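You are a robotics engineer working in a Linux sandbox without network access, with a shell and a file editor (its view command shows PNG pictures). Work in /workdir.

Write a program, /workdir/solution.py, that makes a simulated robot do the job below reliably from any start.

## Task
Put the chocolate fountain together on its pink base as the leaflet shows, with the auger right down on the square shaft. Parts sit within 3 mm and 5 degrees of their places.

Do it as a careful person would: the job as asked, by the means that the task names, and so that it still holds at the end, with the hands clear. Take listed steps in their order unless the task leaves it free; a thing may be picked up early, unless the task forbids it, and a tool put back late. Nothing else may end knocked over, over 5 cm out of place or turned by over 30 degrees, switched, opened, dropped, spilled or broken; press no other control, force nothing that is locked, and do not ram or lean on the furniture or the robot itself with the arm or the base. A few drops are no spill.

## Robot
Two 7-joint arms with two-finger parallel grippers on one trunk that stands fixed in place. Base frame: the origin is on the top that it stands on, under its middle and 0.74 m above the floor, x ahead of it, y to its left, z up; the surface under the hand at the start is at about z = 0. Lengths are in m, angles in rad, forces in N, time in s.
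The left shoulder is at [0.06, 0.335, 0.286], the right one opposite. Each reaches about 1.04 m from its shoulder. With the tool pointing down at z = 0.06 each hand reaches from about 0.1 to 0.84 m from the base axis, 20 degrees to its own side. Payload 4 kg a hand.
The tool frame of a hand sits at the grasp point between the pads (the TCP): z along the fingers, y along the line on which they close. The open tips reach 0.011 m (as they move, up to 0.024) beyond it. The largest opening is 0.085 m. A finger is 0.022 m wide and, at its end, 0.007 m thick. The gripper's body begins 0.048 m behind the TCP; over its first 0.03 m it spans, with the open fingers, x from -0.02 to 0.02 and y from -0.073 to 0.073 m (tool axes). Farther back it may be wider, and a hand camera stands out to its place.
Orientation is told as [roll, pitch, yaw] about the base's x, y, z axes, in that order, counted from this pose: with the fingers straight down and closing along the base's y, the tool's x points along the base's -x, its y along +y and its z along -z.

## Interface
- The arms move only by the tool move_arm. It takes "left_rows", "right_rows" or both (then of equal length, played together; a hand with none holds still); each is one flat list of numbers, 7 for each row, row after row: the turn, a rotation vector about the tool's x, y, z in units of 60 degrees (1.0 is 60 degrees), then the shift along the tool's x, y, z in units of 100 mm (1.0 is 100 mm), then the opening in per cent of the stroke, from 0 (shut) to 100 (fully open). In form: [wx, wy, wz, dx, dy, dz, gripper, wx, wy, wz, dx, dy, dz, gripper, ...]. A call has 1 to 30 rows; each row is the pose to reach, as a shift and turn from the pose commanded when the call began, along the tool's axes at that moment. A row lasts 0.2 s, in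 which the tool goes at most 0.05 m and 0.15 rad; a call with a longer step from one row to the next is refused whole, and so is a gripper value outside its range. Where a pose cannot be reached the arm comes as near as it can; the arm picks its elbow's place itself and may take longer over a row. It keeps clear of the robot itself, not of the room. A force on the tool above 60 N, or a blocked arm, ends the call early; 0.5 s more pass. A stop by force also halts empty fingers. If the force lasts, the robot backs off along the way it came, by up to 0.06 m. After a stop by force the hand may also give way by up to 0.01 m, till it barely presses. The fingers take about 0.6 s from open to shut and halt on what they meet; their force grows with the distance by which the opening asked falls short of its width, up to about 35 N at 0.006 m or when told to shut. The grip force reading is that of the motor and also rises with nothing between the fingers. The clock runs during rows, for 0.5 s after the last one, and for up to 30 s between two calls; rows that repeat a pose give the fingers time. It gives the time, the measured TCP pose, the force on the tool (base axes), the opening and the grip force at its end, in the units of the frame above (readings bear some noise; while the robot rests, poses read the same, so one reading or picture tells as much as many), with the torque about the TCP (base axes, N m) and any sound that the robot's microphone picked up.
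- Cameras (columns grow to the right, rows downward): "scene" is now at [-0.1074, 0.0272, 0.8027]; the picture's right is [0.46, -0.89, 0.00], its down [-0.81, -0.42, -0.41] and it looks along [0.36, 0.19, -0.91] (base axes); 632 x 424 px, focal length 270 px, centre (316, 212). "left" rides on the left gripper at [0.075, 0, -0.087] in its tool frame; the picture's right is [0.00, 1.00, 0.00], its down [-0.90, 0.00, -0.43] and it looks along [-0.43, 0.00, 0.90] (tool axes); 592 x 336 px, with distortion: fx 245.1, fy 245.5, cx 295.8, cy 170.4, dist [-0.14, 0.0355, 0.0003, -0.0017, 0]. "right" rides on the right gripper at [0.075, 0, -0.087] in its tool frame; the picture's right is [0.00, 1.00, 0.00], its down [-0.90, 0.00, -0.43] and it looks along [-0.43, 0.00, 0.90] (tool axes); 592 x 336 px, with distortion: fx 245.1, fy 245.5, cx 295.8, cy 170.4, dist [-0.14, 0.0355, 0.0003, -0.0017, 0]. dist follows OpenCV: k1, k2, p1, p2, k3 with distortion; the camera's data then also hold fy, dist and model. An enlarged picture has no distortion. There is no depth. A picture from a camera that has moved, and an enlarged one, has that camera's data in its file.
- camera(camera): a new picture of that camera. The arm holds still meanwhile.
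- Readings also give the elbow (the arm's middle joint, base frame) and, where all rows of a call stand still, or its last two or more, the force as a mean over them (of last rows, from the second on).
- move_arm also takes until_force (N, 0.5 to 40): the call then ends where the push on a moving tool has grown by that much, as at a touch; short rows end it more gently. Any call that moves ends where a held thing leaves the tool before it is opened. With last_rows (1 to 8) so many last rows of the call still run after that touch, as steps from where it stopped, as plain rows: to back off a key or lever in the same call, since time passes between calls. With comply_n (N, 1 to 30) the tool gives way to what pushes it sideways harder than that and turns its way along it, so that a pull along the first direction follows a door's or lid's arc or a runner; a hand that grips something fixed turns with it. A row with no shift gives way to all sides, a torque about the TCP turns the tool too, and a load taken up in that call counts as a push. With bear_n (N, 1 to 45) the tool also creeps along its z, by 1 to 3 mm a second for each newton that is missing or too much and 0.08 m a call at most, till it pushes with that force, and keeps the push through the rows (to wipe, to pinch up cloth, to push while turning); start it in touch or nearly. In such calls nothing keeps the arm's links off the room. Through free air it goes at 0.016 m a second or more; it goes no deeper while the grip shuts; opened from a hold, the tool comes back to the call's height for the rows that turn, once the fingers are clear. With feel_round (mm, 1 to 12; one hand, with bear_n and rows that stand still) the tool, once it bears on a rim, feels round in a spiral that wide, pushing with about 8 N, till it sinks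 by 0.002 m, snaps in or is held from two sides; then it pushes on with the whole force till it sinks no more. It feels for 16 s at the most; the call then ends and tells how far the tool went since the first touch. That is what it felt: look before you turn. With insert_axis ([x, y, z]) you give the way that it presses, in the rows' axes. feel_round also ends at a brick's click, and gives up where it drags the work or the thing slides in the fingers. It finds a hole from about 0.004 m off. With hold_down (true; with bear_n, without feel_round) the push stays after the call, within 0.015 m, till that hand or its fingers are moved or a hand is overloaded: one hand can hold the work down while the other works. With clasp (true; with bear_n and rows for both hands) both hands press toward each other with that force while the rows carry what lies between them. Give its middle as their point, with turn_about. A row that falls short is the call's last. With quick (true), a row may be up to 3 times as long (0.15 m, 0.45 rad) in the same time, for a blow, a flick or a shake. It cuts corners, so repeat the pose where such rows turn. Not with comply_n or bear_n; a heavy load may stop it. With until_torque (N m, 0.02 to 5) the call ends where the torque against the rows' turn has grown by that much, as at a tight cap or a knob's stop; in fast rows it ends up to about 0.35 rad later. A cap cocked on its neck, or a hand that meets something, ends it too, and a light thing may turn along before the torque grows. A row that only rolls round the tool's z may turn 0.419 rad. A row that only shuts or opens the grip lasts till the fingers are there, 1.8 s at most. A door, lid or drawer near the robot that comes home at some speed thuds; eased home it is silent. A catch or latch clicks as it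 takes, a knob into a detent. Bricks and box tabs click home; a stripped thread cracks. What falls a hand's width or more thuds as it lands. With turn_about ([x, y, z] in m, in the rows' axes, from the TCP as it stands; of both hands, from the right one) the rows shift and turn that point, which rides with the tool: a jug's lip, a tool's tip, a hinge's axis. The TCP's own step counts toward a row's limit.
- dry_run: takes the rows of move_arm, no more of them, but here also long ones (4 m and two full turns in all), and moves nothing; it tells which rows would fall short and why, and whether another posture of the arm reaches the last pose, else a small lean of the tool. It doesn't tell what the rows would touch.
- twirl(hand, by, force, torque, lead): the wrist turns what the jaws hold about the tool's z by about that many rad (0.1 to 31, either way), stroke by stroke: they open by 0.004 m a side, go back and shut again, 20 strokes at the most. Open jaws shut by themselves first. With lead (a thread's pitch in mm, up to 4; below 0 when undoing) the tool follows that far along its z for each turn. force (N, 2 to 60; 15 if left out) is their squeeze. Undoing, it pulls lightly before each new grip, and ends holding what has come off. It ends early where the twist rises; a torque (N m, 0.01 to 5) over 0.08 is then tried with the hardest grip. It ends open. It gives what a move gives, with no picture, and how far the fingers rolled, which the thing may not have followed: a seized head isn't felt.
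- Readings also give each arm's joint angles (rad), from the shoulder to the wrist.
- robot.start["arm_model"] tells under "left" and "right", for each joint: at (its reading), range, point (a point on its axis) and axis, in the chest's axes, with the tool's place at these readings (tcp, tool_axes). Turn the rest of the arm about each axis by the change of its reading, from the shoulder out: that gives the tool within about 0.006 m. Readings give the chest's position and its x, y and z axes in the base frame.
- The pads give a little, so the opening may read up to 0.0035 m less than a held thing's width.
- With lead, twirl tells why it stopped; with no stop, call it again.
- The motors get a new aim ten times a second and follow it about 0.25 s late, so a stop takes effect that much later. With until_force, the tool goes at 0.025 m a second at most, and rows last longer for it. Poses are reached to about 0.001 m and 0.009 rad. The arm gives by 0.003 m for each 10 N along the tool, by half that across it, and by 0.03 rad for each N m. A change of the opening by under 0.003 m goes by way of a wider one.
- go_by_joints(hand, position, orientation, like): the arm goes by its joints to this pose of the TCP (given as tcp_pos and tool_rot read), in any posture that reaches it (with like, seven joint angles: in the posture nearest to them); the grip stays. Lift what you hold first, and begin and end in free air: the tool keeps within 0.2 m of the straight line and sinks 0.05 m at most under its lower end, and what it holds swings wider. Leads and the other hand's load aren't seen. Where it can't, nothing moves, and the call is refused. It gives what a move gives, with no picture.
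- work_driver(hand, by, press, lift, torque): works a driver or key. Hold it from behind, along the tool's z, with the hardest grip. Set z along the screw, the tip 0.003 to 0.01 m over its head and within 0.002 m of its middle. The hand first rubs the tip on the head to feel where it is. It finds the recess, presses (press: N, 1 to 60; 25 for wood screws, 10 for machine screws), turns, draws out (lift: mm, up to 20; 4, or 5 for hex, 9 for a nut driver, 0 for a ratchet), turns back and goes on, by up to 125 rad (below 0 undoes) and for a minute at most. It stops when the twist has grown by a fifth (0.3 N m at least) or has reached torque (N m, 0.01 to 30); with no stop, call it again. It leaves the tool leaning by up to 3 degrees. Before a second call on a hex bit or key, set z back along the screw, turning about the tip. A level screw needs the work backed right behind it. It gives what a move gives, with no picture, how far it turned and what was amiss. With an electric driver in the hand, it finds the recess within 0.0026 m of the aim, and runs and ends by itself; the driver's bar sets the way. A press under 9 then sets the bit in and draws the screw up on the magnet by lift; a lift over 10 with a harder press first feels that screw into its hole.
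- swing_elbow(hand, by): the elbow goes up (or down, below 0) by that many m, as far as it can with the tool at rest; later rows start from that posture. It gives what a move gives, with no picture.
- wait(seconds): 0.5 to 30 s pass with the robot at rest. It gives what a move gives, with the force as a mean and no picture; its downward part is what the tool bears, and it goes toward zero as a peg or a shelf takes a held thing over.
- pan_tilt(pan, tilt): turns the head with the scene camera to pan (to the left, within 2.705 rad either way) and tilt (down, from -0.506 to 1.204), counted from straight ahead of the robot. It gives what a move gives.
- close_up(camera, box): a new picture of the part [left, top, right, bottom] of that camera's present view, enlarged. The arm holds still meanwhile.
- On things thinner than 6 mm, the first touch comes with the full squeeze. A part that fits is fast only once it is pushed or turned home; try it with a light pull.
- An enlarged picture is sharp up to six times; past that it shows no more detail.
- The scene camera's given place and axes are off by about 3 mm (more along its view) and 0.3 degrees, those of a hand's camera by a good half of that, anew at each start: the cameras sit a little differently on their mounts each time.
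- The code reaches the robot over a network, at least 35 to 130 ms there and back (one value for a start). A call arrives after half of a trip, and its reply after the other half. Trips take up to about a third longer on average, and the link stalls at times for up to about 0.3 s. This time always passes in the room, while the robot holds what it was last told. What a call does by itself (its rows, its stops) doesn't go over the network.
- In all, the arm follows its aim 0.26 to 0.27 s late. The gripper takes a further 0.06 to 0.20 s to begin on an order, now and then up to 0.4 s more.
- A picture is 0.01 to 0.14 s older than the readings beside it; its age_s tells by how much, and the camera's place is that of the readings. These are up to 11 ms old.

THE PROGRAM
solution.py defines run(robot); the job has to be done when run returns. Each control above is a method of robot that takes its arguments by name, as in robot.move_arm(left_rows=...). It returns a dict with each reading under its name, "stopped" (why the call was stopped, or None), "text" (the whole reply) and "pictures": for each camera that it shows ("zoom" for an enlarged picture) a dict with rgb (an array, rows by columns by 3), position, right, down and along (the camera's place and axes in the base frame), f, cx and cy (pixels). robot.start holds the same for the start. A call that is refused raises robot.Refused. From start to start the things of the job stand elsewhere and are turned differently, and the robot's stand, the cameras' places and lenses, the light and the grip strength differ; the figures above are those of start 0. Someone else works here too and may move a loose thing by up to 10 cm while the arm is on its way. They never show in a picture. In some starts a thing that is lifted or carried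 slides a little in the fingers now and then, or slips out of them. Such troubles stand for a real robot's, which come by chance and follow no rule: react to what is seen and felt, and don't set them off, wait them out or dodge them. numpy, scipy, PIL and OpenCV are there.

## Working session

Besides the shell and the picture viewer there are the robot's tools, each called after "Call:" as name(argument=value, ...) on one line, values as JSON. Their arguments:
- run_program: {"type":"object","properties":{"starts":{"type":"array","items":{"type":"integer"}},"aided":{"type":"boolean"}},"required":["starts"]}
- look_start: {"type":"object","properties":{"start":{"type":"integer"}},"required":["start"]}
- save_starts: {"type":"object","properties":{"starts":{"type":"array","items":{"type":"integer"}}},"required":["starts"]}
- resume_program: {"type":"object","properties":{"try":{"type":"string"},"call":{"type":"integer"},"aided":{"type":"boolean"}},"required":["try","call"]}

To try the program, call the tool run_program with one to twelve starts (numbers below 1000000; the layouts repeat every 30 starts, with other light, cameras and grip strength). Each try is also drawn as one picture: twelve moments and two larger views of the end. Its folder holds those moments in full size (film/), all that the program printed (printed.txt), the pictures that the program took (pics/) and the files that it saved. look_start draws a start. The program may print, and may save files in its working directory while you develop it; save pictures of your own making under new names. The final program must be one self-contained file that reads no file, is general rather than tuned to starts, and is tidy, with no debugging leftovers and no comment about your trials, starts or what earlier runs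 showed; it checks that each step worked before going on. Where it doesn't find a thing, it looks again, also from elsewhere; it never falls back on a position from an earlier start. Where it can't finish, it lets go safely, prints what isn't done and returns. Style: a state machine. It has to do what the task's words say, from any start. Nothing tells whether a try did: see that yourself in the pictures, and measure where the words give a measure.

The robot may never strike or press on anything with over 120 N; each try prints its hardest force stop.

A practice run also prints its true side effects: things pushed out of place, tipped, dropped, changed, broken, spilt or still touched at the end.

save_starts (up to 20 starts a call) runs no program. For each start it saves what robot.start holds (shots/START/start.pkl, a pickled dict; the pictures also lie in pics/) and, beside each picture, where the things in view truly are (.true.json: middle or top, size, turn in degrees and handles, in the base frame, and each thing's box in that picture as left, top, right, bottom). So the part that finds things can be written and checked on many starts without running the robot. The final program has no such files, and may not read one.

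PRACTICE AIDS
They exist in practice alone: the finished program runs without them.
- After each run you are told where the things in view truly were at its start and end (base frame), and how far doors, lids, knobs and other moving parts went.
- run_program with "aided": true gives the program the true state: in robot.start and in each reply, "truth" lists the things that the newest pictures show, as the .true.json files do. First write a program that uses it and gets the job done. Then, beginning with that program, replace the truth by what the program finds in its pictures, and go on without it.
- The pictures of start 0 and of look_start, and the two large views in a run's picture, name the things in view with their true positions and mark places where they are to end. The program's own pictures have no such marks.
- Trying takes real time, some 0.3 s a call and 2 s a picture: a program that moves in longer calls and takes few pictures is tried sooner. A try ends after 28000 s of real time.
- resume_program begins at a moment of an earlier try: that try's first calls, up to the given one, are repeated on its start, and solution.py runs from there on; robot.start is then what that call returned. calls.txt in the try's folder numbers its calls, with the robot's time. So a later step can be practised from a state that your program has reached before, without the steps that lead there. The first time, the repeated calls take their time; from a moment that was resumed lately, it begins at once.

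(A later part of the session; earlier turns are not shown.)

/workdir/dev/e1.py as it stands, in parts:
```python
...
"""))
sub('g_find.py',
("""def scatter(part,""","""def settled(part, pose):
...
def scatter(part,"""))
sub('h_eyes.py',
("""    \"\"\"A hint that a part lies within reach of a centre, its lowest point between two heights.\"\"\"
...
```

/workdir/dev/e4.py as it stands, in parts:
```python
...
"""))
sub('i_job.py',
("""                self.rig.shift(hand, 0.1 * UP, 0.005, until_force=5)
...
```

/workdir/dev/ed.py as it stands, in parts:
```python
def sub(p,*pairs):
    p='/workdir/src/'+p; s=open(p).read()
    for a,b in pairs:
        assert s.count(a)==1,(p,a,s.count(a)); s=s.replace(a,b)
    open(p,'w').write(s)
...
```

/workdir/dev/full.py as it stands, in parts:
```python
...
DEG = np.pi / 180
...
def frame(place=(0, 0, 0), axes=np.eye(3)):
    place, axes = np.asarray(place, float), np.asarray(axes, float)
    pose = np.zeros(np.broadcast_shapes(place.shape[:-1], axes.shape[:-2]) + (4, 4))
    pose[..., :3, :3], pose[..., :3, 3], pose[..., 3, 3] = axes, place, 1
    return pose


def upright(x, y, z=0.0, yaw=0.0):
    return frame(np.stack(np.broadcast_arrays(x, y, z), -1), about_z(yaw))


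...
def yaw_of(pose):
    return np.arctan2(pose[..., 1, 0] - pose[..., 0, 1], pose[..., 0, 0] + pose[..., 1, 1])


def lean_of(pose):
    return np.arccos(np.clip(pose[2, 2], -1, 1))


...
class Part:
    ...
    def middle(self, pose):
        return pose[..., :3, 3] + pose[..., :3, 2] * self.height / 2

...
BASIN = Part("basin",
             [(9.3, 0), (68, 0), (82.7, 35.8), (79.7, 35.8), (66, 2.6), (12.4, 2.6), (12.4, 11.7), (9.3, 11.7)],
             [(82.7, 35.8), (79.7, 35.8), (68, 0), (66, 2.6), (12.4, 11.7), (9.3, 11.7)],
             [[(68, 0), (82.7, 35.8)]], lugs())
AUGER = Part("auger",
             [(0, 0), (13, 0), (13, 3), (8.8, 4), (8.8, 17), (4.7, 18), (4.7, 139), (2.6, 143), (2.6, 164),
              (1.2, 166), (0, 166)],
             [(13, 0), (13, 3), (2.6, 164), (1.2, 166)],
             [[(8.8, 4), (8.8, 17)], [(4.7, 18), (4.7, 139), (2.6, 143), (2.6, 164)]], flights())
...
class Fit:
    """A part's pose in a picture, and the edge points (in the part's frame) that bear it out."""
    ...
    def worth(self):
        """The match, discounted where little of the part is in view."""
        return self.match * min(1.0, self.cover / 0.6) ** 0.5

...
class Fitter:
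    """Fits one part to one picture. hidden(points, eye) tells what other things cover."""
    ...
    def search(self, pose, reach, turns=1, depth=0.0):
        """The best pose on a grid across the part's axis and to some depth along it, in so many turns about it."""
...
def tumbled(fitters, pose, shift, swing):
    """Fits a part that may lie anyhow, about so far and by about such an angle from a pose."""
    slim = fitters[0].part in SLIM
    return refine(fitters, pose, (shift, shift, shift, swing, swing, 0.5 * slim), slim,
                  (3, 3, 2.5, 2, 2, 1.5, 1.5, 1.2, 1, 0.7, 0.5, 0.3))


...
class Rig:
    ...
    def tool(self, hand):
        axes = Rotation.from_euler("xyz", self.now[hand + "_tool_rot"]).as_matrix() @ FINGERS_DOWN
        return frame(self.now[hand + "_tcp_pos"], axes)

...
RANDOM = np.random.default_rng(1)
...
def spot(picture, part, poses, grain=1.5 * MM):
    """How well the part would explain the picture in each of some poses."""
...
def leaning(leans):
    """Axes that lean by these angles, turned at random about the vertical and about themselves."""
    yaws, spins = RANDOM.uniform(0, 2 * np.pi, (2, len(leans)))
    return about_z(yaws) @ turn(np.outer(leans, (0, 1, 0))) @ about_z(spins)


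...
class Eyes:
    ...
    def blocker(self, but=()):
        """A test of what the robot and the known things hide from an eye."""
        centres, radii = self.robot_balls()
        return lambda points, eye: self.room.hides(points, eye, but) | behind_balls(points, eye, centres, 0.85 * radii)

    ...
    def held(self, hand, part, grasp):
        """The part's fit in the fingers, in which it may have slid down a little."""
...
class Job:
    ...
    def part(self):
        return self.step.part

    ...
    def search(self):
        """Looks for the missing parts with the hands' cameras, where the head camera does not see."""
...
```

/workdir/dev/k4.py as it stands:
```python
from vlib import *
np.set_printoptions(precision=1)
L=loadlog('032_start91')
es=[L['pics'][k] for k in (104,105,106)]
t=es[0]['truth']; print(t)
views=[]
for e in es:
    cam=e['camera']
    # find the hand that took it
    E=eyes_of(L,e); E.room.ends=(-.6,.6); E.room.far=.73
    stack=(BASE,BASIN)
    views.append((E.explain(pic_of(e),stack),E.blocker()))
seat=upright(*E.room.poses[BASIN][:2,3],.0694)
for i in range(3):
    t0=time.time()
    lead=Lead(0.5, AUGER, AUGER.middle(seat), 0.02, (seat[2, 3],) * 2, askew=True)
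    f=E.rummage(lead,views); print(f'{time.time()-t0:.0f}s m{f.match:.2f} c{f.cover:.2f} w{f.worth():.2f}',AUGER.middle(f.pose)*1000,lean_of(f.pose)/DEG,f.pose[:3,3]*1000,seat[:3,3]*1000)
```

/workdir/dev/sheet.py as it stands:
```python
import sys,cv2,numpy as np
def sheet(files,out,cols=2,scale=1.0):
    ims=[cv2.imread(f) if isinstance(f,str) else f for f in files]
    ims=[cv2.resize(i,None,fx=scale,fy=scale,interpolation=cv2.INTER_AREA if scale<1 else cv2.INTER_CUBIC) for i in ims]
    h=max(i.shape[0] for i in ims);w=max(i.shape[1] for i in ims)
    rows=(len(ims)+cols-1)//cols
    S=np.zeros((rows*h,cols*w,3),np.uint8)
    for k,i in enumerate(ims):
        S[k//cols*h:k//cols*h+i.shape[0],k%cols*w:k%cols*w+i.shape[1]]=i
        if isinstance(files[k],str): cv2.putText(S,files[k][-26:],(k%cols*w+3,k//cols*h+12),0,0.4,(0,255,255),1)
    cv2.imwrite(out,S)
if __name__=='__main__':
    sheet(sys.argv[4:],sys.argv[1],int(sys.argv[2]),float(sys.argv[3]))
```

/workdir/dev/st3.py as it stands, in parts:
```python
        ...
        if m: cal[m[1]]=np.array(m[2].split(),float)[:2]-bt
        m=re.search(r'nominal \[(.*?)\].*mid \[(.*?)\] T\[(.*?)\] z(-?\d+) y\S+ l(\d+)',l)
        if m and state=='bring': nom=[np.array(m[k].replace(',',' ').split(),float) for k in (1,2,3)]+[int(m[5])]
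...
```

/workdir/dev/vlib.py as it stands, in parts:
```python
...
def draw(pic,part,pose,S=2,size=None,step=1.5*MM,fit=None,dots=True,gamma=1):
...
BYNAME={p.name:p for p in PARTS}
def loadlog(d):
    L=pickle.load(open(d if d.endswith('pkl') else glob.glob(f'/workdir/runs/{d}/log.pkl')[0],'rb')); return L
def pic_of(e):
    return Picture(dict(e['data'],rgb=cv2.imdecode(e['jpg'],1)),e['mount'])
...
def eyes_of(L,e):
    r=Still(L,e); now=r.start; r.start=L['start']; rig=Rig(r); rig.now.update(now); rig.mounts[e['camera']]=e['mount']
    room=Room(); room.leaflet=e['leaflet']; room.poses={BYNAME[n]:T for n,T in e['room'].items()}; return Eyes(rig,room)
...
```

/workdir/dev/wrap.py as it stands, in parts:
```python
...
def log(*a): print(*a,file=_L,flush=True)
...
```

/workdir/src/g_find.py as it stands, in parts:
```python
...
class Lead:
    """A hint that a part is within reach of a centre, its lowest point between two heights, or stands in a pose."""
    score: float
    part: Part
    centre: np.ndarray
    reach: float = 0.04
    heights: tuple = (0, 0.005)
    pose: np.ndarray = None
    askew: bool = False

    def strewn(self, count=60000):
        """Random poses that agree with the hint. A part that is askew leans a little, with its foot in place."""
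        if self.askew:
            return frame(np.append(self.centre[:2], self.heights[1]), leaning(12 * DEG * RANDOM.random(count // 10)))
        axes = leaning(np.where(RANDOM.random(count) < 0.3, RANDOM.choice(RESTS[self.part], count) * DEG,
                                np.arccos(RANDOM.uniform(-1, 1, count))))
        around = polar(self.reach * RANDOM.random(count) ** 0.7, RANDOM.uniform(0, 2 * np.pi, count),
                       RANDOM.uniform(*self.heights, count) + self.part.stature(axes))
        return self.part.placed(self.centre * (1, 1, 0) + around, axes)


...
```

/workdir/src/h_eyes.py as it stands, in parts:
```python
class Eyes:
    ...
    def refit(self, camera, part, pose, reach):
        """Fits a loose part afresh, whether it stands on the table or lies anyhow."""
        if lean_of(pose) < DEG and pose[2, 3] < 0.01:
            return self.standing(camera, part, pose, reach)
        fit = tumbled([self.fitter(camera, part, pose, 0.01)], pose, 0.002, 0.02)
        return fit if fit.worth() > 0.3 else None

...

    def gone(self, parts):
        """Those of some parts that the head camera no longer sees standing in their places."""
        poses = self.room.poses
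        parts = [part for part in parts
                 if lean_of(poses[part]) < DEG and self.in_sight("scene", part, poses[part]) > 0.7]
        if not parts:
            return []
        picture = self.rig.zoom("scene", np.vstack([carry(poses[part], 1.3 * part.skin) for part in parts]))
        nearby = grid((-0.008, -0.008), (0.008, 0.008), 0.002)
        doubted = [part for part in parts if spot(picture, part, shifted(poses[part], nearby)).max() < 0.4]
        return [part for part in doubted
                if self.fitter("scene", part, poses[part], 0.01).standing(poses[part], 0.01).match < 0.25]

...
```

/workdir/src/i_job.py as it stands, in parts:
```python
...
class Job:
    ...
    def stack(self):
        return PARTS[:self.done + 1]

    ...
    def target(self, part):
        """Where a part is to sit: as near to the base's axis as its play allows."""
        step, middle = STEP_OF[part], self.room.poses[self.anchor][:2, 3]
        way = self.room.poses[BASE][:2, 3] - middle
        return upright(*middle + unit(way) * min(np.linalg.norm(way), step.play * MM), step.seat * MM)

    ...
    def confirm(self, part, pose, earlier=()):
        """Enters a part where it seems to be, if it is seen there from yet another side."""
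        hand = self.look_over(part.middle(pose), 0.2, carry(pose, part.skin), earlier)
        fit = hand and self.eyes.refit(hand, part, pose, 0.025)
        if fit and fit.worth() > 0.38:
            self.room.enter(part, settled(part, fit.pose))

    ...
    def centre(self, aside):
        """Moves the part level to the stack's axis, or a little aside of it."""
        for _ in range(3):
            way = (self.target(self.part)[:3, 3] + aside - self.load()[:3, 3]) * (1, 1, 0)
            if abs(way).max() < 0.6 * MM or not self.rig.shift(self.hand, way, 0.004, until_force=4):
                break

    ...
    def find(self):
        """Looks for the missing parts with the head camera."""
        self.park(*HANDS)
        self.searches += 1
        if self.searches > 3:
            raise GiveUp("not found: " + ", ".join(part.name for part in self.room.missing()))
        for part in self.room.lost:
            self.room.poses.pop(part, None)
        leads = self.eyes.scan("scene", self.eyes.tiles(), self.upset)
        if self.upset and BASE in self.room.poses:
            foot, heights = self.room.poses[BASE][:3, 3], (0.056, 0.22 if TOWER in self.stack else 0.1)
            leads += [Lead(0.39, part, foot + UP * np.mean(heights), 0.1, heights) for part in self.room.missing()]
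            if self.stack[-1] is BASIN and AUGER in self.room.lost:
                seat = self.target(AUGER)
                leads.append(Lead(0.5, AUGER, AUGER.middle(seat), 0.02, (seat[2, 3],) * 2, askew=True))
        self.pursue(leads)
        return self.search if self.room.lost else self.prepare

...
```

```bash
cd /workdir; grep -n "" runs/032_start93/log.txt | awk -F: '$1>0' | grep -n -A75 "\[57\] held" | cut -d: -f2- | cut -c1-210 | grep -v "NONE m0.[01]"
```

```text
130:   [57] held left tower SLIDESEARCH m0.34 c0.97 dz0.0 [148.5  155.64 246.53] y-91 l0.2 T[150, 152, 311] z233 y171 l0
   [58] standing scene basin m0.83 c0.82 dz-3.3 [149.4  153.91  56.36] y97 l0.0 T[150, 153, 74] z56 y6 l0
#174 t409 cpu131 insert tower left
   #175 move_arm left t413 F[ 1.2 -0.6 -2.1] M[ 0.05 -0.01 -0.03] o34.7 [148.86 153.2  250.04] y-91 l0.0 
   #176 move_arm left t414 F[ 0.3  0.1 -1.1] M[-0.01 -0.05  0.01] o34.7 [148.96 154.5  249.14] y-91 l0.0 
   #177 move_arm left t415 F[-0.4 -0.4 -0.7] M[ 0.01 -0.08  0.03] o34.7 [147.96 153.5  250.04] y-91 l0.0 
   !! MOVED auger [0.137, 0.158, 0.154] -> [0.138, 0.161, 0.154] 11
   #178 move_arm left t416 F[-0.3 -0.6 -0.3] M[-0.04 -0.04 -0.01] o34.7 [148.56 153.6  242.64] y-91 l0.0 
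   !! MOVED auger [0.138, 0.161, 0.154] -> [0.132, 0.169, 0.152] 18
   #179 move_arm left t422 F[ 0.8  0.  -1.4] M[-0.1  -0.09  0.  ] o34.7 [148.58 153.53 210.64] y-91 l0.1 
   !! MOVED auger [0.132, 0.169, 0.152] -> [0.127, 0.173, 0.151] 23
   #180 move_arm left t429 F[ 1.4 -0.7 -0.4] M[-0.07 -0.14 -0.03] o34.7 [148.06 153.96 178.75] y-91 l0.3 
   #181 move_arm left t429 F[ 0.1 -0.4 -1.3] M[-0.07 -0.04  0.02] o34.7 [149.21 154.46 178.15] y-91 l0.2 
   !! MOVED auger [0.127, 0.174, 0.152] -> [0.113, 0.182, 0.146] 35
   #182 move_arm left t435 F[-0.3 -1.1 -1.1] M[-0.02 -0.08 -0.01] o34.7 [149.26 153.86 146.75] y-91 l0.3 
   !! MOVED auger [0.113, 0.182, 0.146] -> [0.035, 0.243, 0.013] 90
   #183 move_arm left t442 F[ 1.   0.2 -1.7] M[ 0.    0.   -0.01] o34.7 [149.36 153.91 114.75] y-91 l0.3 ['heard: thud']
   #184 move_arm left t446 F[-0.1  0.   0.8] M[ 0.04 -0.03 -0.02] o34.7 [149.   154.41  91.16] y-91 l0.4 ["stopped in row 22 (left hand): TOUCH"]
   #185 move_arm left t448 F[ 0.4 -0.4 -1.1] M[-0.01 -0.01  0.01] o34.7 [148.76 154.51  95.25] y-91 l0.3 
   #186 move_arm left t448 F[ 0.9 -0.3 -2. ] M[ 0.03  0.01 -0.01] o34.7 [148.9  153.81  94.66] y-91 l0.4 
   #187 move_arm left t450 F[-0.2 -0.1  0.3] M[0.03 0.01 0.03] o34.7 [148.76 153.51  91.25] y-91 l0.3 ["stopped in row 5 (left hand): TOUCH"]
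   #188 move_arm left t451 F[ 0.4 -0.1 -1. ] M[-0.04  0.    0.01] o34.7 [148.66 153.31  95.45] y-91 l0.3 
   #189 move_arm left t452 F[-0.9 -0.5 -2. ] M[-0.04  0.   -0.02] o34.7 [150.8  154.81  94.96] y-91 l0.4 
   #190 move_arm left t453 F[-0.6  0.1 -1. ] M[-0.02  0.   -0.03] o34.7 [150.9  153.31  95.16] y-91 l0.4 
   #191 move_arm left t455 F[-0.5  0.5  0.6] M[ 0.    0.03 -0.03] o34.7 [151.06 153.31  91.35] y-91 l0.3 ["stopped in row 6 (left hand): TOUCH"]
   #192 move_arm left t456 F[ 0.1  0.3 -1.1] M[-0.01  0.01  0.01] o34.7 [150.66 153.71  94.55] y-91 l0.3 
   #193 move_arm left t456 F[-0.5 -0.8 -1.5] M[ 0.02  0.03 -0.01] o34.7 [149.96 155.09  94.86] y-91 l0.4 
   #194 move_arm left t458 F[-0.1 -0.1 -1.2] M[ 0.    0.02 -0.02] o34.7 [149.86 154.51  91.65] y-91 l0.3 ["stopped in row 6 (left hand): TOUCH"]
   #195 move_arm left t459 F[-0.9  0.1 -2.3] M[-0.01  0.01  0.01] o34.7 [149.76 154.31  94.95] y-91 l0.3 
   #196 move_arm left t460 F[-0.4 -0.7 -1.7] M[ 0.    0.   -0.01] o34.7 [147.81 155.71  95.46] y-91 l0.4 
   #197 move_arm left t462 F[0.7 0.1 0.7] M[-0.01 -0.01 -0.01] o34.7 [147.76 155.61  91.15] y-91 l0.3 ["stopped in row 5 (left hand): TOUCH"]
   #198 move_arm left t463 F[-0.5 -0.8 -0.8] M[-0.01 -0.02  0.01] o34.7 [147.66 155.61  94.65] y-91 l0.3 
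   #199 move_arm left t464 F[ 0.  -0.4 -1.2] M[-0.01  0.   -0.01] o34.7 [147.7  153.71  95.36] y-91 l0.4 
   #200 move_arm left t466 F[0.2 0.2 1.3] M[0.04 0.   0.  ] o34.7 [147.7  153.81  91.16] y-91 l0.4 ["stopped in row 6 (left hand): TOUCH"]
   #201 move_arm left t467 F[ 0.1 -0.2 -1.7] M[ 0.02 -0.02  0.02] o34.7 [147.81 153.61  94.76] y-91 l0.4 
   #202 move_arm left t468 F[-0.6 -0.8 -2. ] M[ 0.    0.   -0.01] o34.7 [147.66 152.31  95.45] y-91 l0.3 
   #203 move_arm left t469 F[ 0.  -1.   0.3] M[0.   0.04 0.01] o34.7 [147.76 152.91  91.25] y-91 l0.3 ["stopped in row 6 (left hand): TOUCH"]
   #204 move_arm left t470 F[ 0.1 -0.2 -1.8] M[ 0.02  0.02 -0.01] o34.7 [147.66 152.61  95.25] y-91 l0.3 
   #205 move_arm left t471 F[ 0.2  0.3 -1.7] M[ 0.   -0.03  0.03] o34.7 [149.96 152.81  94.95] y-91 l0.3 
   #206 move_arm left t473 F[-0.2  0.5 -0.2] M[-0.03 -0.01  0.03] o34.7 [149.86 152.91  91.25] y-91 l0.3 ["stopped in row 6 (left hand): TOUCH"]
   #207 move_arm left t474 F[ 0.2 -0.9 -2.1] M[ 0.    0.01 -0.02] o34.7 [149.56 152.81  94.95] y-91 l0.3 
   #208 move_arm left t475 F[ 0.2  0.8 -1.5] M[-0.01 -0.01 -0.01] o34.7 [151.96 153.61  95.45] y-91 l0.3 
   #209 move_arm left t476 F[-1.2 -0.4  0.3] M[0.   0.01 0.03] o34.7 [151.66 153.71  91.05] y-91 l0.3 ["stopped in row 5 (left hand): TOUCH"]
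   #210 move_arm left t478 F[-0.4 -0.4 -2.5] M[0.   0.02 0.  ] o34.7 [151.8  153.31  95.16] y-91 l0.4 
   #211 move_arm left t478 F[ 0.4  0.  -1.3] M[-0.01  0.02 -0.01] o34.7 [151.86 155.11  95.85] y-91 l0.3 
   #212 move_arm left t480 F[0.1 0.7 0.4] M[ 0.03  0.02 -0.01] o34.7 [151.96 155.51  90.95] y-91 l0.3 ["stopped in row 6 (left hand): TOUCH"]
   #213 move_arm left t481 F[ 0.1  0.5 -1. ] M[-0.01  0.03  0.01] o34.7 [151.66 154.91  94.55] y-91 l0.3 
   #214 move_arm left t482 F[ 0.1 -0.4 -1.7] M[-0.04 -0.04  0.01] o34.7 [149.8  158.31  94.56] y-91 l0.4 
   #215 move_arm left t483 F[-0.7  0.  -2.1] M[0.01 0.02 0.02] o34.7 [149.8  155.61  94.86] y-91 l0.4 
   #216 move_arm left t484 F[ 0.   0.1 -2. ] M[0.02 0.01 0.  ] o34.7 [149.86 156.61  95.05] y-91 l0.3 
   #217 move_arm left t485 F[-1.8  0.3  0.1] M[-0.03 -0.01  0.01] o34.7 [149.86 156.41  91.05] y-91 l0.3 ["stopped in row 5 (left hand): TOUCH"]
   #218 move_arm left t486 F[-0.3  0.2 -0.5] M[ 0.01 -0.02 -0.02] o34.7 [149.66 155.91  94.45] y-91 l0.3 
   #219 move_arm left t487 F[ 0.1  0.6 -1. ] M[ 0.01  0.   -0.01] o34.7 [147.71 157.51  94.96] y-91 l0.4 
   #220 move_arm left t488 F[ 0.8 -0.1 -2.2] M[ 0.   -0.02 -0.01] o34.7 [147.8  157.51  94.96] y-91 l0.4 
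   #221 move_arm left t489 F[ 1.   0.3 -1.7] M[-0.02  0.    0.03] o34.7 [148.9  155.21  94.66] y-91 l0.4 
   #222 move_arm left t491 F[-0.7  0.1 -0.7] M[-0.01  0.    0.01] o34.7 [148.05 155.01  91.05] y-91 l0.3 ["stopped in row 6 (left hand): TOUCH"]
   #223 move_arm left t492 F[ 0.7 -0.5 -1.5] M[-0.04  0.    0.01] o34.7 [147.9  155.81  94.96] y-91 l0.4 
   #224 move_arm left t493 F[-0.5 -0.2 -2.1] M[0.   0.   0.01] o34.7 [147.01 156.01  94.76] y-91 l0.4 
   #225 move_arm left t494 F[0.5 0.1 0.3] M[ 0.   -0.03  0.01] o34.7 [147.36 155.51  91.05] y-91 l0.3 ["stopped in row 6 (left hand): TOUCH"]
   #226 move_arm left t496 F[ 0.   0.9 -1.1] M[0.03 0.02 0.02] o34.7 [147.2  156.51  94.66] y-91 l0.4 
   #227 move_arm left t496 F[ 0.4  0.1 -1.5] M[ 0.01 -0.03  0.02] o34.7 [146.18 152.76  94.86] y-91 l0.4 
   #228 move_arm left t497 F[ 0.5 -0.5 -2.3] M[0.01 0.01 0.02] o34.7 [146.35 153.91  95.25] y-91 l0.3 
   #229 move_arm left t499 F[-0.4  0.2  0.1] M[-0.01  0.02 -0.01] o34.7 [145.71 153.56  91.76] y-91 l0.5 ["stopped in row 5 (left hand): TOUCH"]
   #230 move_arm left t500 F[-0.3 -0.7 -1.7] M[-0.01  0.01  0.  ] o34.7 [146.26 153.21  95.65] y-91 l0.3 
   #231 move_arm left t501 F[ 0.   0.5 -2.7] M[ 0.01 -0.03  0.  ] o34.7 [146.16 152.31  96.05] y-91 l0.3 
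   #232 move_arm left t502 F[-0.2  0.3  0.5] M[-0.01  0.04 -0.01] o34.7 [146.15 153.24  91.96] y-91 l0.4 ["stopped in row 5 (left hand): TOUCH"]
   #233 move_arm left t504 F[-0.2  0.  -1.8] M[-0.01  0.    0.  ] o34.7 [146.26 152.81  96.15] y-91 l0.3 
   #234 move_arm left t504 F[ 0.5  0.  -1.8] M[ 0.02  0.   -0.03] o34.7 [148.2  151.21  95.46] y-91 l0.4 
   #235 move_arm left t506 F[0.3 0.4 0.6] M[-0.05 -0.02  0.  ] o34.7 [148.06 150.81  91.05] y-91 l0.3 ["stopped in row 7 (left hand): TOUCH"]
   #236 move_arm left t507 F[-0.7  1.3 -1. ] M[-0.02  0.03  0.01] o34.7 [148.2  151.11  95.26] y-91 l0.4 
   #237 move_arm left t508 F[-0.3 -0.3 -1.6] M[0.01 0.01 0.02] o34.7 [150.1  150.81  95.06] y-91 l0.4 
   #238 move_arm left t510 F[ 0.5 -0.5  0.8] M[-0.08 -0.03  0.  ] o34.7 [150.06 150.41  91.25] y-91 l0.3 ["stopped in row 5 (left hand): TOUCH"]
   #239 move_arm left t511 F[ 0.2  0.2 -1. ] M[ 0.   -0.02 -0.05] o34.7 [150.06 150.71  94.75] y-91 l0.3 
   #240 move_arm left t512 F[ 0.4 -0.1 -1.6] M[0.   0.02 0.04] o34.7 [151.06 150.91  94.85] y-91 l0.3 
   #241 move_arm left t513 F[ 0.8  0.  -1.2] M[ 0.02  0.03 -0.01] o34.7 [151.16 151.91  95.35] y-91 l0.3 
   #242 move_arm left t514 F[-0.2 -0.1  1.4] M[-0.04 -0.01 -0.01] o34.7 [151.26 152.41  91.15] y-91 l0.3 ["stopped in row 5 (left hand): TOUCH"]
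```

```bash
cd /workdir; cat dev/ed.py; cat src/d_arm.py | sed -n 105,192p; sed -n 236,256p runs/032_start91/log.txt | cut -c1-200; ls runs/032_start91; sed -n 1,5p runs/032_start91/calls.txt | cut -c1-200
```

```text
def sub(p,*pairs):
    p='/workdir/src/'+p; s=open(p).read()
    for a,b in pairs:
        assert s.count(a)==1,(p,a,s.count(a)); s=s.replace(a,b)
    open(p,'w').write(s)
def cut(p,a,b,new=''):
    p='/workdir/src/'+p; s=open(p).read(); i=s.index(a); j=s.index(b,i) if b else len(s); open(p,'w').write(s[:i]+new+s[j:])
        return np.minimum(np.minimum(joints - self.low, self.high - joints).min(-1), joints[..., 3] - 0.3)

    def strain(self, postures):
        """The cost of paths that come near a joint limit or a straight wrist."""
        return 3 * dread(self.freedom(postures).min(1) - 0.08, 0.35) + dread(abs(postures[..., 5]).min(1) + 0.01, 0.5)

    def balls(self, joints, opening):
        """Centres and radii of the balls that fill the hand, the forearm and the upper arm."""
        tools, points, _ = self.forward(joints)
        hand = hand_balls(opening)
        shoulder, elbow, wrist = (points[..., None, index, :] for index in (1, 3, 5))
        share = np.linspace(0, 1, LINK_BALLS // 2, endpoint=False)[:, None]
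        centres = [carry(tools, hand[:, :3]), elbow + share[::-1] * (wrist - elbow),
                   shoulder + share * (elbow - shoulder)]
        return np.concatenate(centres, -2), np.append(hand[:, 3], np.full(LINK_BALLS, 0.06))


class Room:
    """What is known of the table and of what stands on it."""

    # The corners and the faces of the leaflet's stand, and the head camera's pole as rods.
    LEAFLET = np.array([(x, y, z) for x in (-0.21, 0.21) for y, z in ((-0.097, 0), (0.056, 0.265), (0.097, 0))])
    FACES = np.array([(1, 0, 0, 0.21), (-1, 0, 0, 0.21), (0, -0.866, 0.5, 0.085), (0, 0.988, 0.153, 0.096),
                      (0, 0, 1, 0.265)])
    POLE = (((0, 0, 0), (0, 0, 0.17), 0.065), ((0, 0, 0.14), (-0.13, 0, 0.78), 0.04),
            ((-0.15, 0, 0.8), (-0.1, 0, 0.8), 0.09))

    def __init__(self):
        self.ends = self.far = self.leaflet = None
        self.poses, self.lost = {}, set(PARTS)

    def enter(self, part, pose):
        self.poses[part] = pose
        self.lost.discard(part)

    def missing(self):
        return [part for part in PARTS if part in self.lost]

    def floor(self):
        """The height under which something not yet found may stand."""
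        return 0.27 if self.leaflet is None else max((part.height + 0.005 for part in self.lost), default=0.0)

    def clashes(self, part, pose):
        """Whether a part in this pose would be where a known one is."""
        core = carry(pose, UP * np.linspace(0.2, 0.8, 4)[:, None] * part.height)
        return self.from_parts(core, self.poses).min() < part.radius - 0.01 or any(
            np.linalg.norm(part.middle(pose) - known.middle(place)) < 0.8 * known.radius
            for known, place in self.poses.items())

    def from_faces(self, points):
        return local(self.leaflet, points) @ self.FACES[:, :3].T - self.FACES[:, 3]

    def from_leaflet(self, points):
        return np.ones(points.shape[:-1]) if self.leaflet is None else self.from_faces(points).max(-1)

    def from_parts(self, points, parts):
        gaps = np.ones(points.shape[:-1])
        for part in parts:
            gaps = np.minimum(gaps, part.distance(local(self.poses[part], points)))
        return gaps

    def distance(self, points, but=()):
        """From everything but the table top and the named parts. Either end of the table may meet a wall."""
        x, y, z = np.moveaxis(points, -1, 0)
        gaps = [y - self.ends[0] + 0.04, self.ends[1] + 0.04 - y, np.maximum(self.far + 0.03 - x, z - 0.33), x + 0.3,
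                self.from_leaflet(points), self.from_parts(points, [part for part in self.poses if part not in but])]
        return np.min(gaps + [from_line(points, start, end) - radius for start, end, radius in self.POLE], 0)

    def hides(self, points, eye, but=()):
        """Whether the leaflet, the pole or a known part stands between points and an eye."""
        hidden = np.zeros(len(points), bool)
        if self.leaflet is not None:
            start, end = (self.from_faces(v) - 0.004 for v in (points, eye))
            share = start / (start - end + 1e-12)
            hidden |= np.where(start > 0, np.where(end > 0, 2, share), 0).max(1) <= np.where(end > 0, share, 1).min(1)
        for part, pose in self.poses.items():
            if part not in but:
                hidden |= part.hides(local(pose, points), local(pose, eye)[0])
        return hidden


def behind_balls(points, eye, centres, radii):
    way = points - eye
    length = np.linalg.norm(way, axis=1, keepdims=True)
    along = way / length @ (centres - eye).T
    return ((((centres - eye) ** 2).sum(1) - along ** 2 < radii ** 2) & (along > radii) & (along < length)).any(1)


   #283 move_arm left t624 F[ 0.4 -0.4 -0.1] M[ 0.   -0.01  0.01] o65.4 [289.96 -79.83 110.32] y80 l0.0 
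   [88] standing left tower NONE m0.02 c1.00 dz0.0 [291.31 -77.25   2.79] y0 l0.0 T[331, -63, 78] z0 y-72 l0
#284 t624 cpu243 review tower left
   [89] standing scene basin m0.77 c0.87 dz-1.3 [305.09 122.34  56.41] y74 l0.0 T[304, 123, 74] z56 y-107 l0
   [90] standing scene auger NONE m0.18 c1.00 dz0.0 [302.29 118.05  69.37] y-52 l0.0 T[296, 113, 152] z68 y-82 l8
#290 t632 cpu245 find auger left
   [91] standing scene tower m0.51 c1.00 dz-0.2 [332.89 -62.89  -0.01] y150 l0.0 T[331, -63, 78] z0 y-72 l0
   [92] standing scene tower m0.36 c1.00 dz2.8 [313.62 -61.31   0.07] y-88 l0.0 T[331, -63, 78] z0 y-72 l0
   [93] standing scene auger NONE m0.21 c0.90 dz0.0 [  74.96 -133.87    0.  ] y-76 l0.0 T[296, 113, 152] z68 y-82 l8
   [94] standing scene auger NONE m0.13 c0.81 dz0.0 [ 18.33 319.07   0.01] y32 l0.0 T[296, 113, 152] z68 y-82 l8
   [95] standing scene auger NONE m0.11 c0.95 dz0.0 [  14.79 -310.12   -0.  ] y142 l0.0 T[296, 113, 152] z68 y-82 l8
   [96] standing scene auger NONE m0.18 c0.51 dz0.0 [163.51 402.04  -0.01] y23 l0.0 T[296, 113, 152] z68 y-82 l8
   [97] standing scene auger NONE m0.08 c0.85 dz0.0 [530.21 278.13   0.02] y13 l0.0 T[296, 113, 152] z68 y-82 l8
   [98] standing scene auger NONE m0.15 c0.91 dz0.0 [ 30.99 301.95  -0.04] y41 l0.0 T[296, 113, 152] z68 y-82 l8
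   [99] standing scene auger NONE m0.09 c0.92 dz0.0 [522.84 273.76  -0.01] y129 l0.0 T[296, 113, 152] z68 y-82 l8
   [100] standing scene auger NONE m0.10 c0.95 dz0.0 [83.08 68.98  0.01] y-45 l0.0 T[296, 113, 152] z68 y-82 l8
   [101] standing scene auger NONE m0.16 c0.96 dz0.0 [  52.42 -159.82    0.02] y148 l0.0 T[296, 113, 152] z68 y-82 l8
   [102] standing scene auger NONE m0.09 c0.99 dz0.0 [ 65.92 280.08  -0.  ] y-150 l0.0 T[296, 113, 152] z68 y-82 l8
   scan scene left: ['auger', 'tower'] ['tower 1.51 [332.89 -62.89  77.49]', 'tower 1.36 [313.62 -61.31  77.57]', 'auger 0.35 [160.97 392.72  83.  ]', 'tower 0.35 [-47.59 678.3   24.7 ]', 'auger 0.39 
   [103] standing right tower m0.55 c1.00 dz-0.5 [331.85 -62.96  -0.02] y-170 l0.0 T[331, -63, 78] z0 y-72 l0
   !! MOVED auger [0.296, 0.113, 0.152] -> [0.296, 0.11, 0.153] 10
calls.txt
film
film.png
log.pkl
log.txt
pics
printed.txt
solution.py
1 0.8 s move_arm
2 1.6 s move_arm
3 6.0 s go_by_joints
4 10.5 s go_by_joints
5 15.1 s go_by_joints
```

```bash
cd /workdir; sed -n 160,172p runs/032_start91/log.txt | cut -c1-170; sed -n 226,237p runs/032_start91/log.txt | cut -c1-220; cd dev; cat > k6.py <<'E'
from vlib import *
np.set_printoptions(precision=1)
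L=loadlog('032_start91'); e=L['pics'][90]; E=eyes_of(L,e); p=pic_of(e)
seat=upright(*E.room.poses[BASIN][:2,3],.0694)
for i in range(4):
    t0=time.time()
    poses=frame(seat[:3,3],leaning(15*DEG*RANDOM.random(20000)))
    sc=spot(p,AUGER,poses); P=poses[sc.argmax()]
    f=tumbled([Fitter(p,AUGER,P,E.blocker((AUGER,)))],P,.002,.02)
    print(f'{time.time()-t0:.1f}s',sc.max().round(2),np.percentile(sc,[50,90,99]),AUGER.middle(P)*1000,lean_of(P)/DEG,yaw_of(P)/DEG,f'm{f.match:.2f}',AUGER.middle(f.pose)*1000,e['truth']['centre'])
sheet([draw(p,AUGER,P,size=450,gamma=1.3),draw(p,AUGER,P,size=450,gamma=1.3,dots=False)],'/workdir/pics/a.png',2)
E
python k6.py
```

```text
   [84] held left tower SLIDESEARCH m0.21 c0.94 dz0.0 [308.53 123.14 246.94] y131 l0.3 T[314, 150, 311] z229 y-26 l17
   [85] standing scene basin m0.79 c0.87 dz-1.3 [305.22 122.17  56.4 ] y74 l0.0 T[304, 123, 74] z56 y-107 l0
#211 t507 cpu239 insert tower left
   #212 move_arm left t510 F[-0.2  0.2 -2.4] M[-0.06  0.01  0.01] o35.7 [304.07 122.26 248.73] y131 l0.2 
   #213 move_arm left t512 F[-0.4  0.3 -1.7] M[-0.01  0.03  0.01] o35.7 [304.51 121.82 242.53] y131 l0.3 
   #214 move_arm left t518 F[ 0.3 -0.2 -1. ] M[-0.02  0.01  0.03] o35.7 [304.61 122.62 210.73] y131 l0.3 
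   #215 move_arm left t523 F[ 0.   0.4 -1.4] M[-0.05  0.01 -0.01] o35.7 [304.77 122.36 178.63] y131 l0.2 
   !! MOVED auger [0.303, 0.123, 0.152] -> [0.302, 0.12, 0.152] 2
   #216 move_arm left t529 F[ 0.1  0.4 -1.7] M[-0.01  0.02 -0.02] o35.7 [304.96 122.16 146.43] y131 l0.2 
   !! MOVED auger [0.302, 0.12, 0.152] -> [0.3, 0.116, 0.152] 6
   #217 move_arm left t535 F[-0.3  0.7 -1. ] M[-0.05  0.01  0.01] o35.7 [305.02 122.21 114.53] y131 l0.2 
   !! MOVED auger [0.3, 0.116, 0.152] -> [0.298, 0.113, 0.152] 8
   #218 move_arm left t540 F[ 0.2  0.8 -1.8] M[0.   0.04 0.  ] o35.7 [304.31 122.72  96.13] y131 l0.3 ["stopped in row 19 (left hand): TOUCH"]
   #272 move_arm left t601 F[-0.1 -1.6 -3. ] M[-0.03  0.02 -0.03] o35.2 [307.41 121.02  99.83] y131 l0.3 
   #273 move_arm left t603 F[ 0.   0.1 -1.2] M[-0.03  0.02  0.01] o35.2 [306.71 120.92  95.73] y131 l0.3 ["stopped in row 6 (left hand): TOUCH"]
   #274 move_arm left t604 F[ 0.5 -0.2 -1.8] M[-0.07  0.    0.01] o35.2 [307.11 120.42 100.03] y131 l0.3 
#274 t604 cpu240 remove tower left
   [86] held left tower SLIDESEARCH m0.24 c0.95 dz0.0 [310.86 121.16 262.24] y131 l0.3 T[316, 149, 326] z244 y-25 l17
   nominal [289.18 -80.04  49.43] y80 l0.2 mid [289.47 -80.19 126.93] T[313, -71, 110] z28 y-75 l14 o35.2
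#279 t618 cpu242 set_down tower left
   [87] held left tower SLIDESEARCH m0.24 c0.93 dz0.0 [289.4  -82.48  52.55] y80 l0.2 T[313, -71, 110] z28 y-75 l14
   #281 move_arm left t620 F[ 0.8 -0.2 -0.6] M[-0.01  0.02  0.03] o35.2 [290.02 -79.49  20.63] y80 l0.2 ["stopped in row 7 (left hand): TOUCH"]
   #282 move_arm left t622 F[ 0.3  0.6 -1.2] M[ 0.   -0.01  0.03] o65.4 [289.92 -79.59  20.53] y80 l0.2 
   #283 move_arm left t624 F[ 0.4 -0.4 -0.1] M[ 0.   -0.01  0.01] o65.4 [289.96 -79.83 110.32] y80 l0.0 
   [88] standing left tower NONE m0.02 c1.00 dz0.0 [291.31 -77.25   2.79] y0 l0.0 T[331, -63, 78] z0 y-72 l0
2.7s 0.47 [0.2 0.3 0.4] [297.  112.5 151.5] 8.555066075424802 -148.9772929758667 m0.48 [296.8 112.7 152.1] [0.296, 0.113, 0.152]
1.0s 0.47 [0.2 0.3 0.4] [297.3 112.4 151.5] 8.475937458025294 -158.72936046276203 m0.48 [296.6 112.7 151.8] [0.296, 0.113, 0.152]
1.1s 0.46 [0.2 0.3 0.4] [298.  113.  151.6] 7.838112762100309 -169.48167763238882 m0.48 [296.7 112.8 151.4] [0.296, 0.113, 0.152]
1.1s 0.46 [0.2 0.3 0.4] [298.2 112.6 151.6] 7.955318804421778 -113.97852132777776 m0.51 [297.9 112.9 152.1] [0.296, 0.113, 0.152]
```

```bash
cd /workdir/dev; python - <<'E'
from ed import sub
sub('g_find.py',
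("""    askew: bool = False
""",""),
('''        """Random poses that agree with the hint. A part that is askew leans a little, with its foot in place."""
        if self.askew:
            return frame(np.append(self.centre[:2], self.heights[1]), leaning(12 * DEG * RANDOM.random(count // 10)))
''','''        """Random poses that agree with the hint."""
'''))
sub('h_eyes.py',
('''    def gone(self, parts):''','''    def askew(self, part, seat):
        """The best fit, in the head camera, of a part that leans with its foot still in its seat."""
        fitter = self.fitter("scene", part, seat, 0.03)
        poses = frame(seat[:3, 3], leaning(15 * DEG * RANDOM.random(20000)))
        poses = poses[np.argsort(-spot(fitter.picture, part, poses))[:12]]
        return max((tumbled([fitter], pose, 0.002, 0.02) for pose in poses), key=Fit.worth)

    def gone(self, parts):'''))
sub('i_job.py',
('''            if self.stack[-1] is BASIN and AUGER in self.room.lost:
                seat = self.target(AUGER)
                leads.append(Lead(0.5, AUGER, AUGER.middle(seat), 0.02, (seat[2, 3],) * 2, askew=True))
''','''            fit = self.stack[-1] is BASIN and AUGER in self.room.lost and self.eyes.askew(AUGER, self.target(AUGER))
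            if fit and fit.worth() > 0.3:
                self.confirm(AUGER, fit.pose)
'''))
E
sh build.sh; cat > k6.py <<'E'
from vlib import *
np.set_printoptions(precision=1)
L=loadlog('032_start91'); e=L['pics'][90]; E=eyes_of(L,e); p=pic_of(e)
seat=upright(*E.room.poses[BASIN][:2,3],.0694)
for i in range(3):
    t0=time.time(); f=E.askew(AUGER,seat)
    print(f'{time.time()-t0:.1f}s',lean_of(f.pose)/DEG,yaw_of(f.pose)/DEG,f'm{f.match:.2f}',AUGER.middle(f.pose)*1000,e['truth']['centre'])
    for k in (104,105,106):
        h=L['pics'][k]; H=eyes_of(L,h); g=H.refit('left',AUGER,f.pose,.025); g2=tumbled([H.fitter('left',AUGER,f.pose,.01)],f.pose,.002,.02); print('   ',k,round(g2.worth(),2),lean_of(g2.pose)/DEG)
# other runs: auger checks by the head camera
for d in sorted(glob.glob('/workdir/runs/03[0-2]*/log.pkl')):
    L=loadlog(d)
    for k,e in enumerate(L['pics']):
        if e['part']=='auger' and e.get('camera')=='scene' and e['state'] in('review','set_down') and e['pose'][2,3]>.05:
            E=eyes_of(L,e); seat=upright(*E.room.poses[BASIN][:2,3],.0694); f=E.askew(AUGER,seat)
            print(d.split('/')[3],k,f"standing {e['match']:.2f} askew {f.worth():.2f} l{lean_of(f.pose)/DEG:.1f}",AUGER.middle(f.pose)*1000,e['truth']['centre'],e['truth']['tilt'])
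E
python k6.py
```

```text
7.0s 8.439901977423856 -84.49211512951882 m0.53 [297.8 112.8 152.5] [0.296, 0.113, 0.152]
    104 0.5 8.549976479391724
    105 0.35 7.782822694447383
    106 0.53 8.126308796004011
6.1s 8.3714242358965 -73.93693405838023 m0.53 [298.1 112.9 152.3] [0.296, 0.113, 0.152]
    104 0.52 8.26426192179308
    105 0.35 8.009262059812784
    106 0.53 8.079672009823376
6.0s 8.26806843271471 -59.892059110343375 m0.53 [298.4 112.9 152.3] [0.296, 0.113, 0.152]
    104 0.51 8.347667329526834
    105 0.34 7.771004542198198
    106 0.53 8.09712778842607
030_start63 47 standing 0.49 askew 0.50 l0.2 [149.3 152.8 151.9] [0.15, 0.152, 0.152] 0
030_start64 80 standing 0.53 askew 0.58 l0.3 [222.    8.3 152.9] [0.224, 0.008, 0.152] 0
030_start65 136 standing 0.55 askew 0.56 l0.1 [ 174.9 -166.4  152.9] [0.174, -0.168, 0.152] 0
030_start67 42 standing 0.52 askew 0.56 l0.1 [264.8  40.4 153.4] [0.266, 0.04, 0.152] 0
030_start68 117 standing 0.50 askew 0.57 l0.2 [262.7 200.4 153.6] [0.263, 0.202, 0.152] 0
031_start76 53 standing 0.44 askew 0.49 l0.6 [449.7 100.5 152.2] [0.451, 0.1, 0.152] 0
032_start77 56 standing 0.42 askew 0.45 l0.4 [300.2  12.7 154. ] [0.302, 0.013, 0.152] 0
032_start77 66 standing 0.43 askew 0.49 l0.1 [300.9  12.9 154.2] [0.302, 0.013, 0.152] 0
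032_start79 50 standing 0.63 askew 0.66 l0.3 [299.    8.8 153.9] [0.3, 0.01, 0.152] 0
032_start91 90 standing 0.18 askew 0.53 l8.3 [298.4 112.9 152.2] [0.296, 0.113, 0.152] 8
032_start93 61 standing 0.11 askew 0.13 l12.5 [147.9 170.3 149.7] [0.035, 0.243, 0.013] 90
032_start93 98 standing 0.52 askew 0.56 l0.3 [149.1 154.4 152.3] [0.15, 0.153, 0.152] 0
032_start93 109 standing 0.52 askew 0.56 l0.2 [148.8 154.2 152.1] [0.15, 0.153, 0.152] 0
```

```bash
cd /workdir/dev; cat > k7.py <<'E'
exec(open('k4.py').read().split('for i in range(3)')[0])
ims=[]
for p,_ in views:
    im=np.ascontiguousarray(p.rgb[:,:,::-1]).copy(); im[p.novel<.5]=im[p.novel<.5]//2+np.array([0,0,100],np.uint8); ims.append(im)
print(E.room.poses.keys().__len__(),[p.name for p in E.room.poses])
sheet(ims,'/workdir/pics/a.png',2)
E
python k7.py
```

```text
{'name': 'fountain auger', 'centre': [0.297, 0.112, 0.152], 'size': [0.026, 0.026, 0.166], 'yaw': -83.0, 'tilt': 8, 'foot_top_z': [0.068, 0.237]}
8 ['stabiliser', 'small tier', 'middle tier', 'crown', 'basin', 'large tier', 'base', 'tower']
```

View /workdir/pics/a.png

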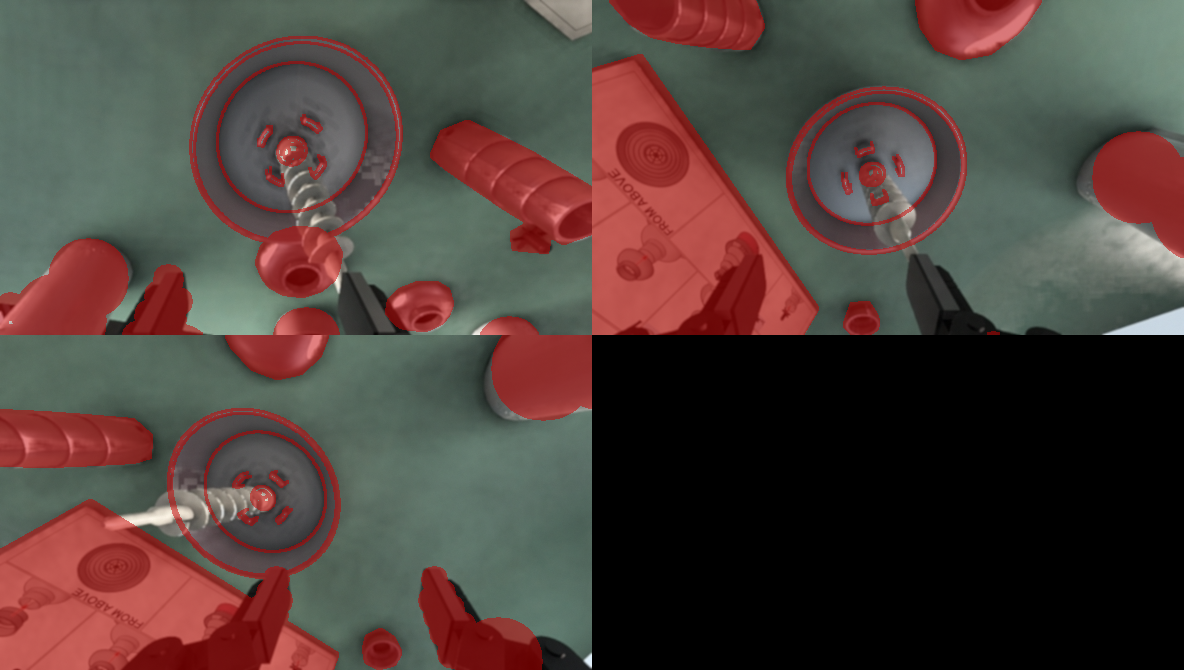

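```bash
cd /workdir/dev; cat > k8.py <<'E'
from vlib import *
import re,collections
np.set_printoptions(precision=1)
D=collections.defaultdict(list)
for d in sorted(glob.glob(f'/workdir/runs/{sys.argv[1]}*/log.pkl')):
    L=loadlog(d); txt=open(d.replace('pkl','txt')).read().split('\n')
    for k,e in enumerate(L['pics']):
        if e['tag']!='held' or e['state']!='align': continue
        i=[n for n,l in enumerate(txt) if f'[{k}] held' in l][0]
        m=[m for l in txt[max(i-4,0):i] if (m:=re.search(r'nominal \[(.*?)\].*mid \[(.*?)\] T\[(.*?)\] z(-?\d+) y\S+ l(\d+)',l))]
        if not m: continue
        m=m[-1]; sl=float(m[2].split()[2])-float(m[3].split(',')[2]); part=BYNAME[e['part']]
        E=eyes_of(L,e); grasp=e['args'][0]; pose=E.rig.tool(e['camera'])@np.linalg.inv(grasp)
        f=E.held(e['camera'],part,grasp); got=(pose-f.pose)[2,3]*1000
        D[part.name].append(f.match)
        if abs(sl)>2.5 or abs(got)>2 or f.match<.4: print(d.split('/')[3],k,part.name,f'true {sl:.0f} l{m[5]} got {got:.1f} m{f.match:.2f} (was {e["match"]:.2f}) xy',(f.pose-pose)[:2,3]*1000,flush=True)
print({k:(len(v),round(min(v),2),round(np.median(v),2)) for k,v in D.items()})
E
(timeout 560 python k8.py 032 > o0.txt 2>&1 &) ; timeout 560 python k8.py 03[01] > o1.txt 2>&1; sleep 20; cat o0.txt o1.txt
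```

```text
032_start101 105 stabiliser true 251 l0 got -0.0 m0.63 (was 0.63) xy [ 0.9 -0.4]
032_start75 55 tower true 248 l0 got -0.0 m0.58 (was 0.58) xy [-0.2  0. ]
032_start75 90 stabiliser true 8 l1 got 8.4 m0.71 (was 0.71) xy [ 0.5 -0.6]
032_start77 75 tower true 3 l0 got 0.1 m0.49 (was 0.49) xy [ 1.6 -0.7]
032_start78 71 small tier true 3 l0 got 0.0 m0.66 (was 0.66) xy [0.2 0.8]
032_start79 79 tower true 249 l0 got 0.0 m0.71 (was 0.71) xy [-0.6  0. ]
032_start90 57 basin true 7 l0 got 7.5 m0.68 (was 0.68) xy [-2.1  0.9]
032_start90 96 middle tier true 4 l1 got 0.0 m0.63 (was 0.63) xy [0.7 0.2]
032_start91 84 tower true 16 l17 got 2.8 m0.21 (was 0.21) xy [2.9 0.7]
032_start92 40 auger true 98 l0 got -0.0 m0.62 (was 0.62) xy [ 2.3 -0.2]
032_start93 50 auger true -1 l1 got -0.0 m0.38 (was 0.38) xy [-0.1  2.4]
032_start93 57 tower true 16 l0 got 15.7 m0.54 (was 0.34) xy [-1.1 -0.1]
032_start93 145 small tier true 5 l0 got 4.3 m0.66 (was 0.66) xy [ 0.  -0.3]
{'basin': (12, np.float64(0.59), np.float64(0.68)), 'auger': (13, np.float64(0.38), np.float64(0.54)), 'tower': (13, np.float64(0.21), np.float64(0.55)), 'large tier': (11, np.float64(0.56), np.float64(0.79)), 'middle tier': (12, np.float64(0.62), np.float64(0.71)), 'small tier': (11, np.float64(0.51), np.float64(0.65)), 'crown': (11, np.float64(0.64), np.float64(0.74)), 'stabiliser': (11, np.float64(0.63), np.float64(0.69))}
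030_start60 103 crown true 251 l0 got -0.1 m0.76 (was 0.76) xy [ 0.5 -0.3]
030_start62 65 auger true 100 l0 got -0.0 m0.41 (was 0.41) xy [0.8 2.3]
030_start65 145 tower true 250 l0 got 0.0 m0.54 (was 0.54) xy [1.1 0.8]
030_start66 81 crown true 250 l0 got -0.0 m0.76 (was 0.76) xy [-0.1 -0.3]
030_start68 131 tower true 249 l0 got -0.0 m0.46 (was 0.46) xy [-0.5 -2.1]
030_start69 116 stabiliser true 0 l0 got 2.8 m0.67 (was 0.67) xy [-1.1  1. ]
030_start71 66 basin true 4 l0 got 7.2 m0.72 (was 0.72) xy [-0.1  0.4]
031_start76 39 basin true 4 l0 got 4.0 m0.71 (was 0.71) xy [ 0.5 -0.1]
{'basin': (14, np.float64(0.62), np.float64(0.72)), 'auger': (13, np.float64(0.41), np.float64(0.51)), 'tower': (13, np.float64(0.41), np.float64(0.54)), 'large tier': (13, np.float64(0.71), np.float64(0.81)), 'middle tier': (13, np.float64(0.54), np.float64(0.74)), 'small tier': (13, np.float64(0.59), np.float64(0.67)), 'crown': (13, np.float64(0.64), np.float64(0.73)), 'stabiliser': (12, np.float64(0.65), np.float64(0.7))}
```

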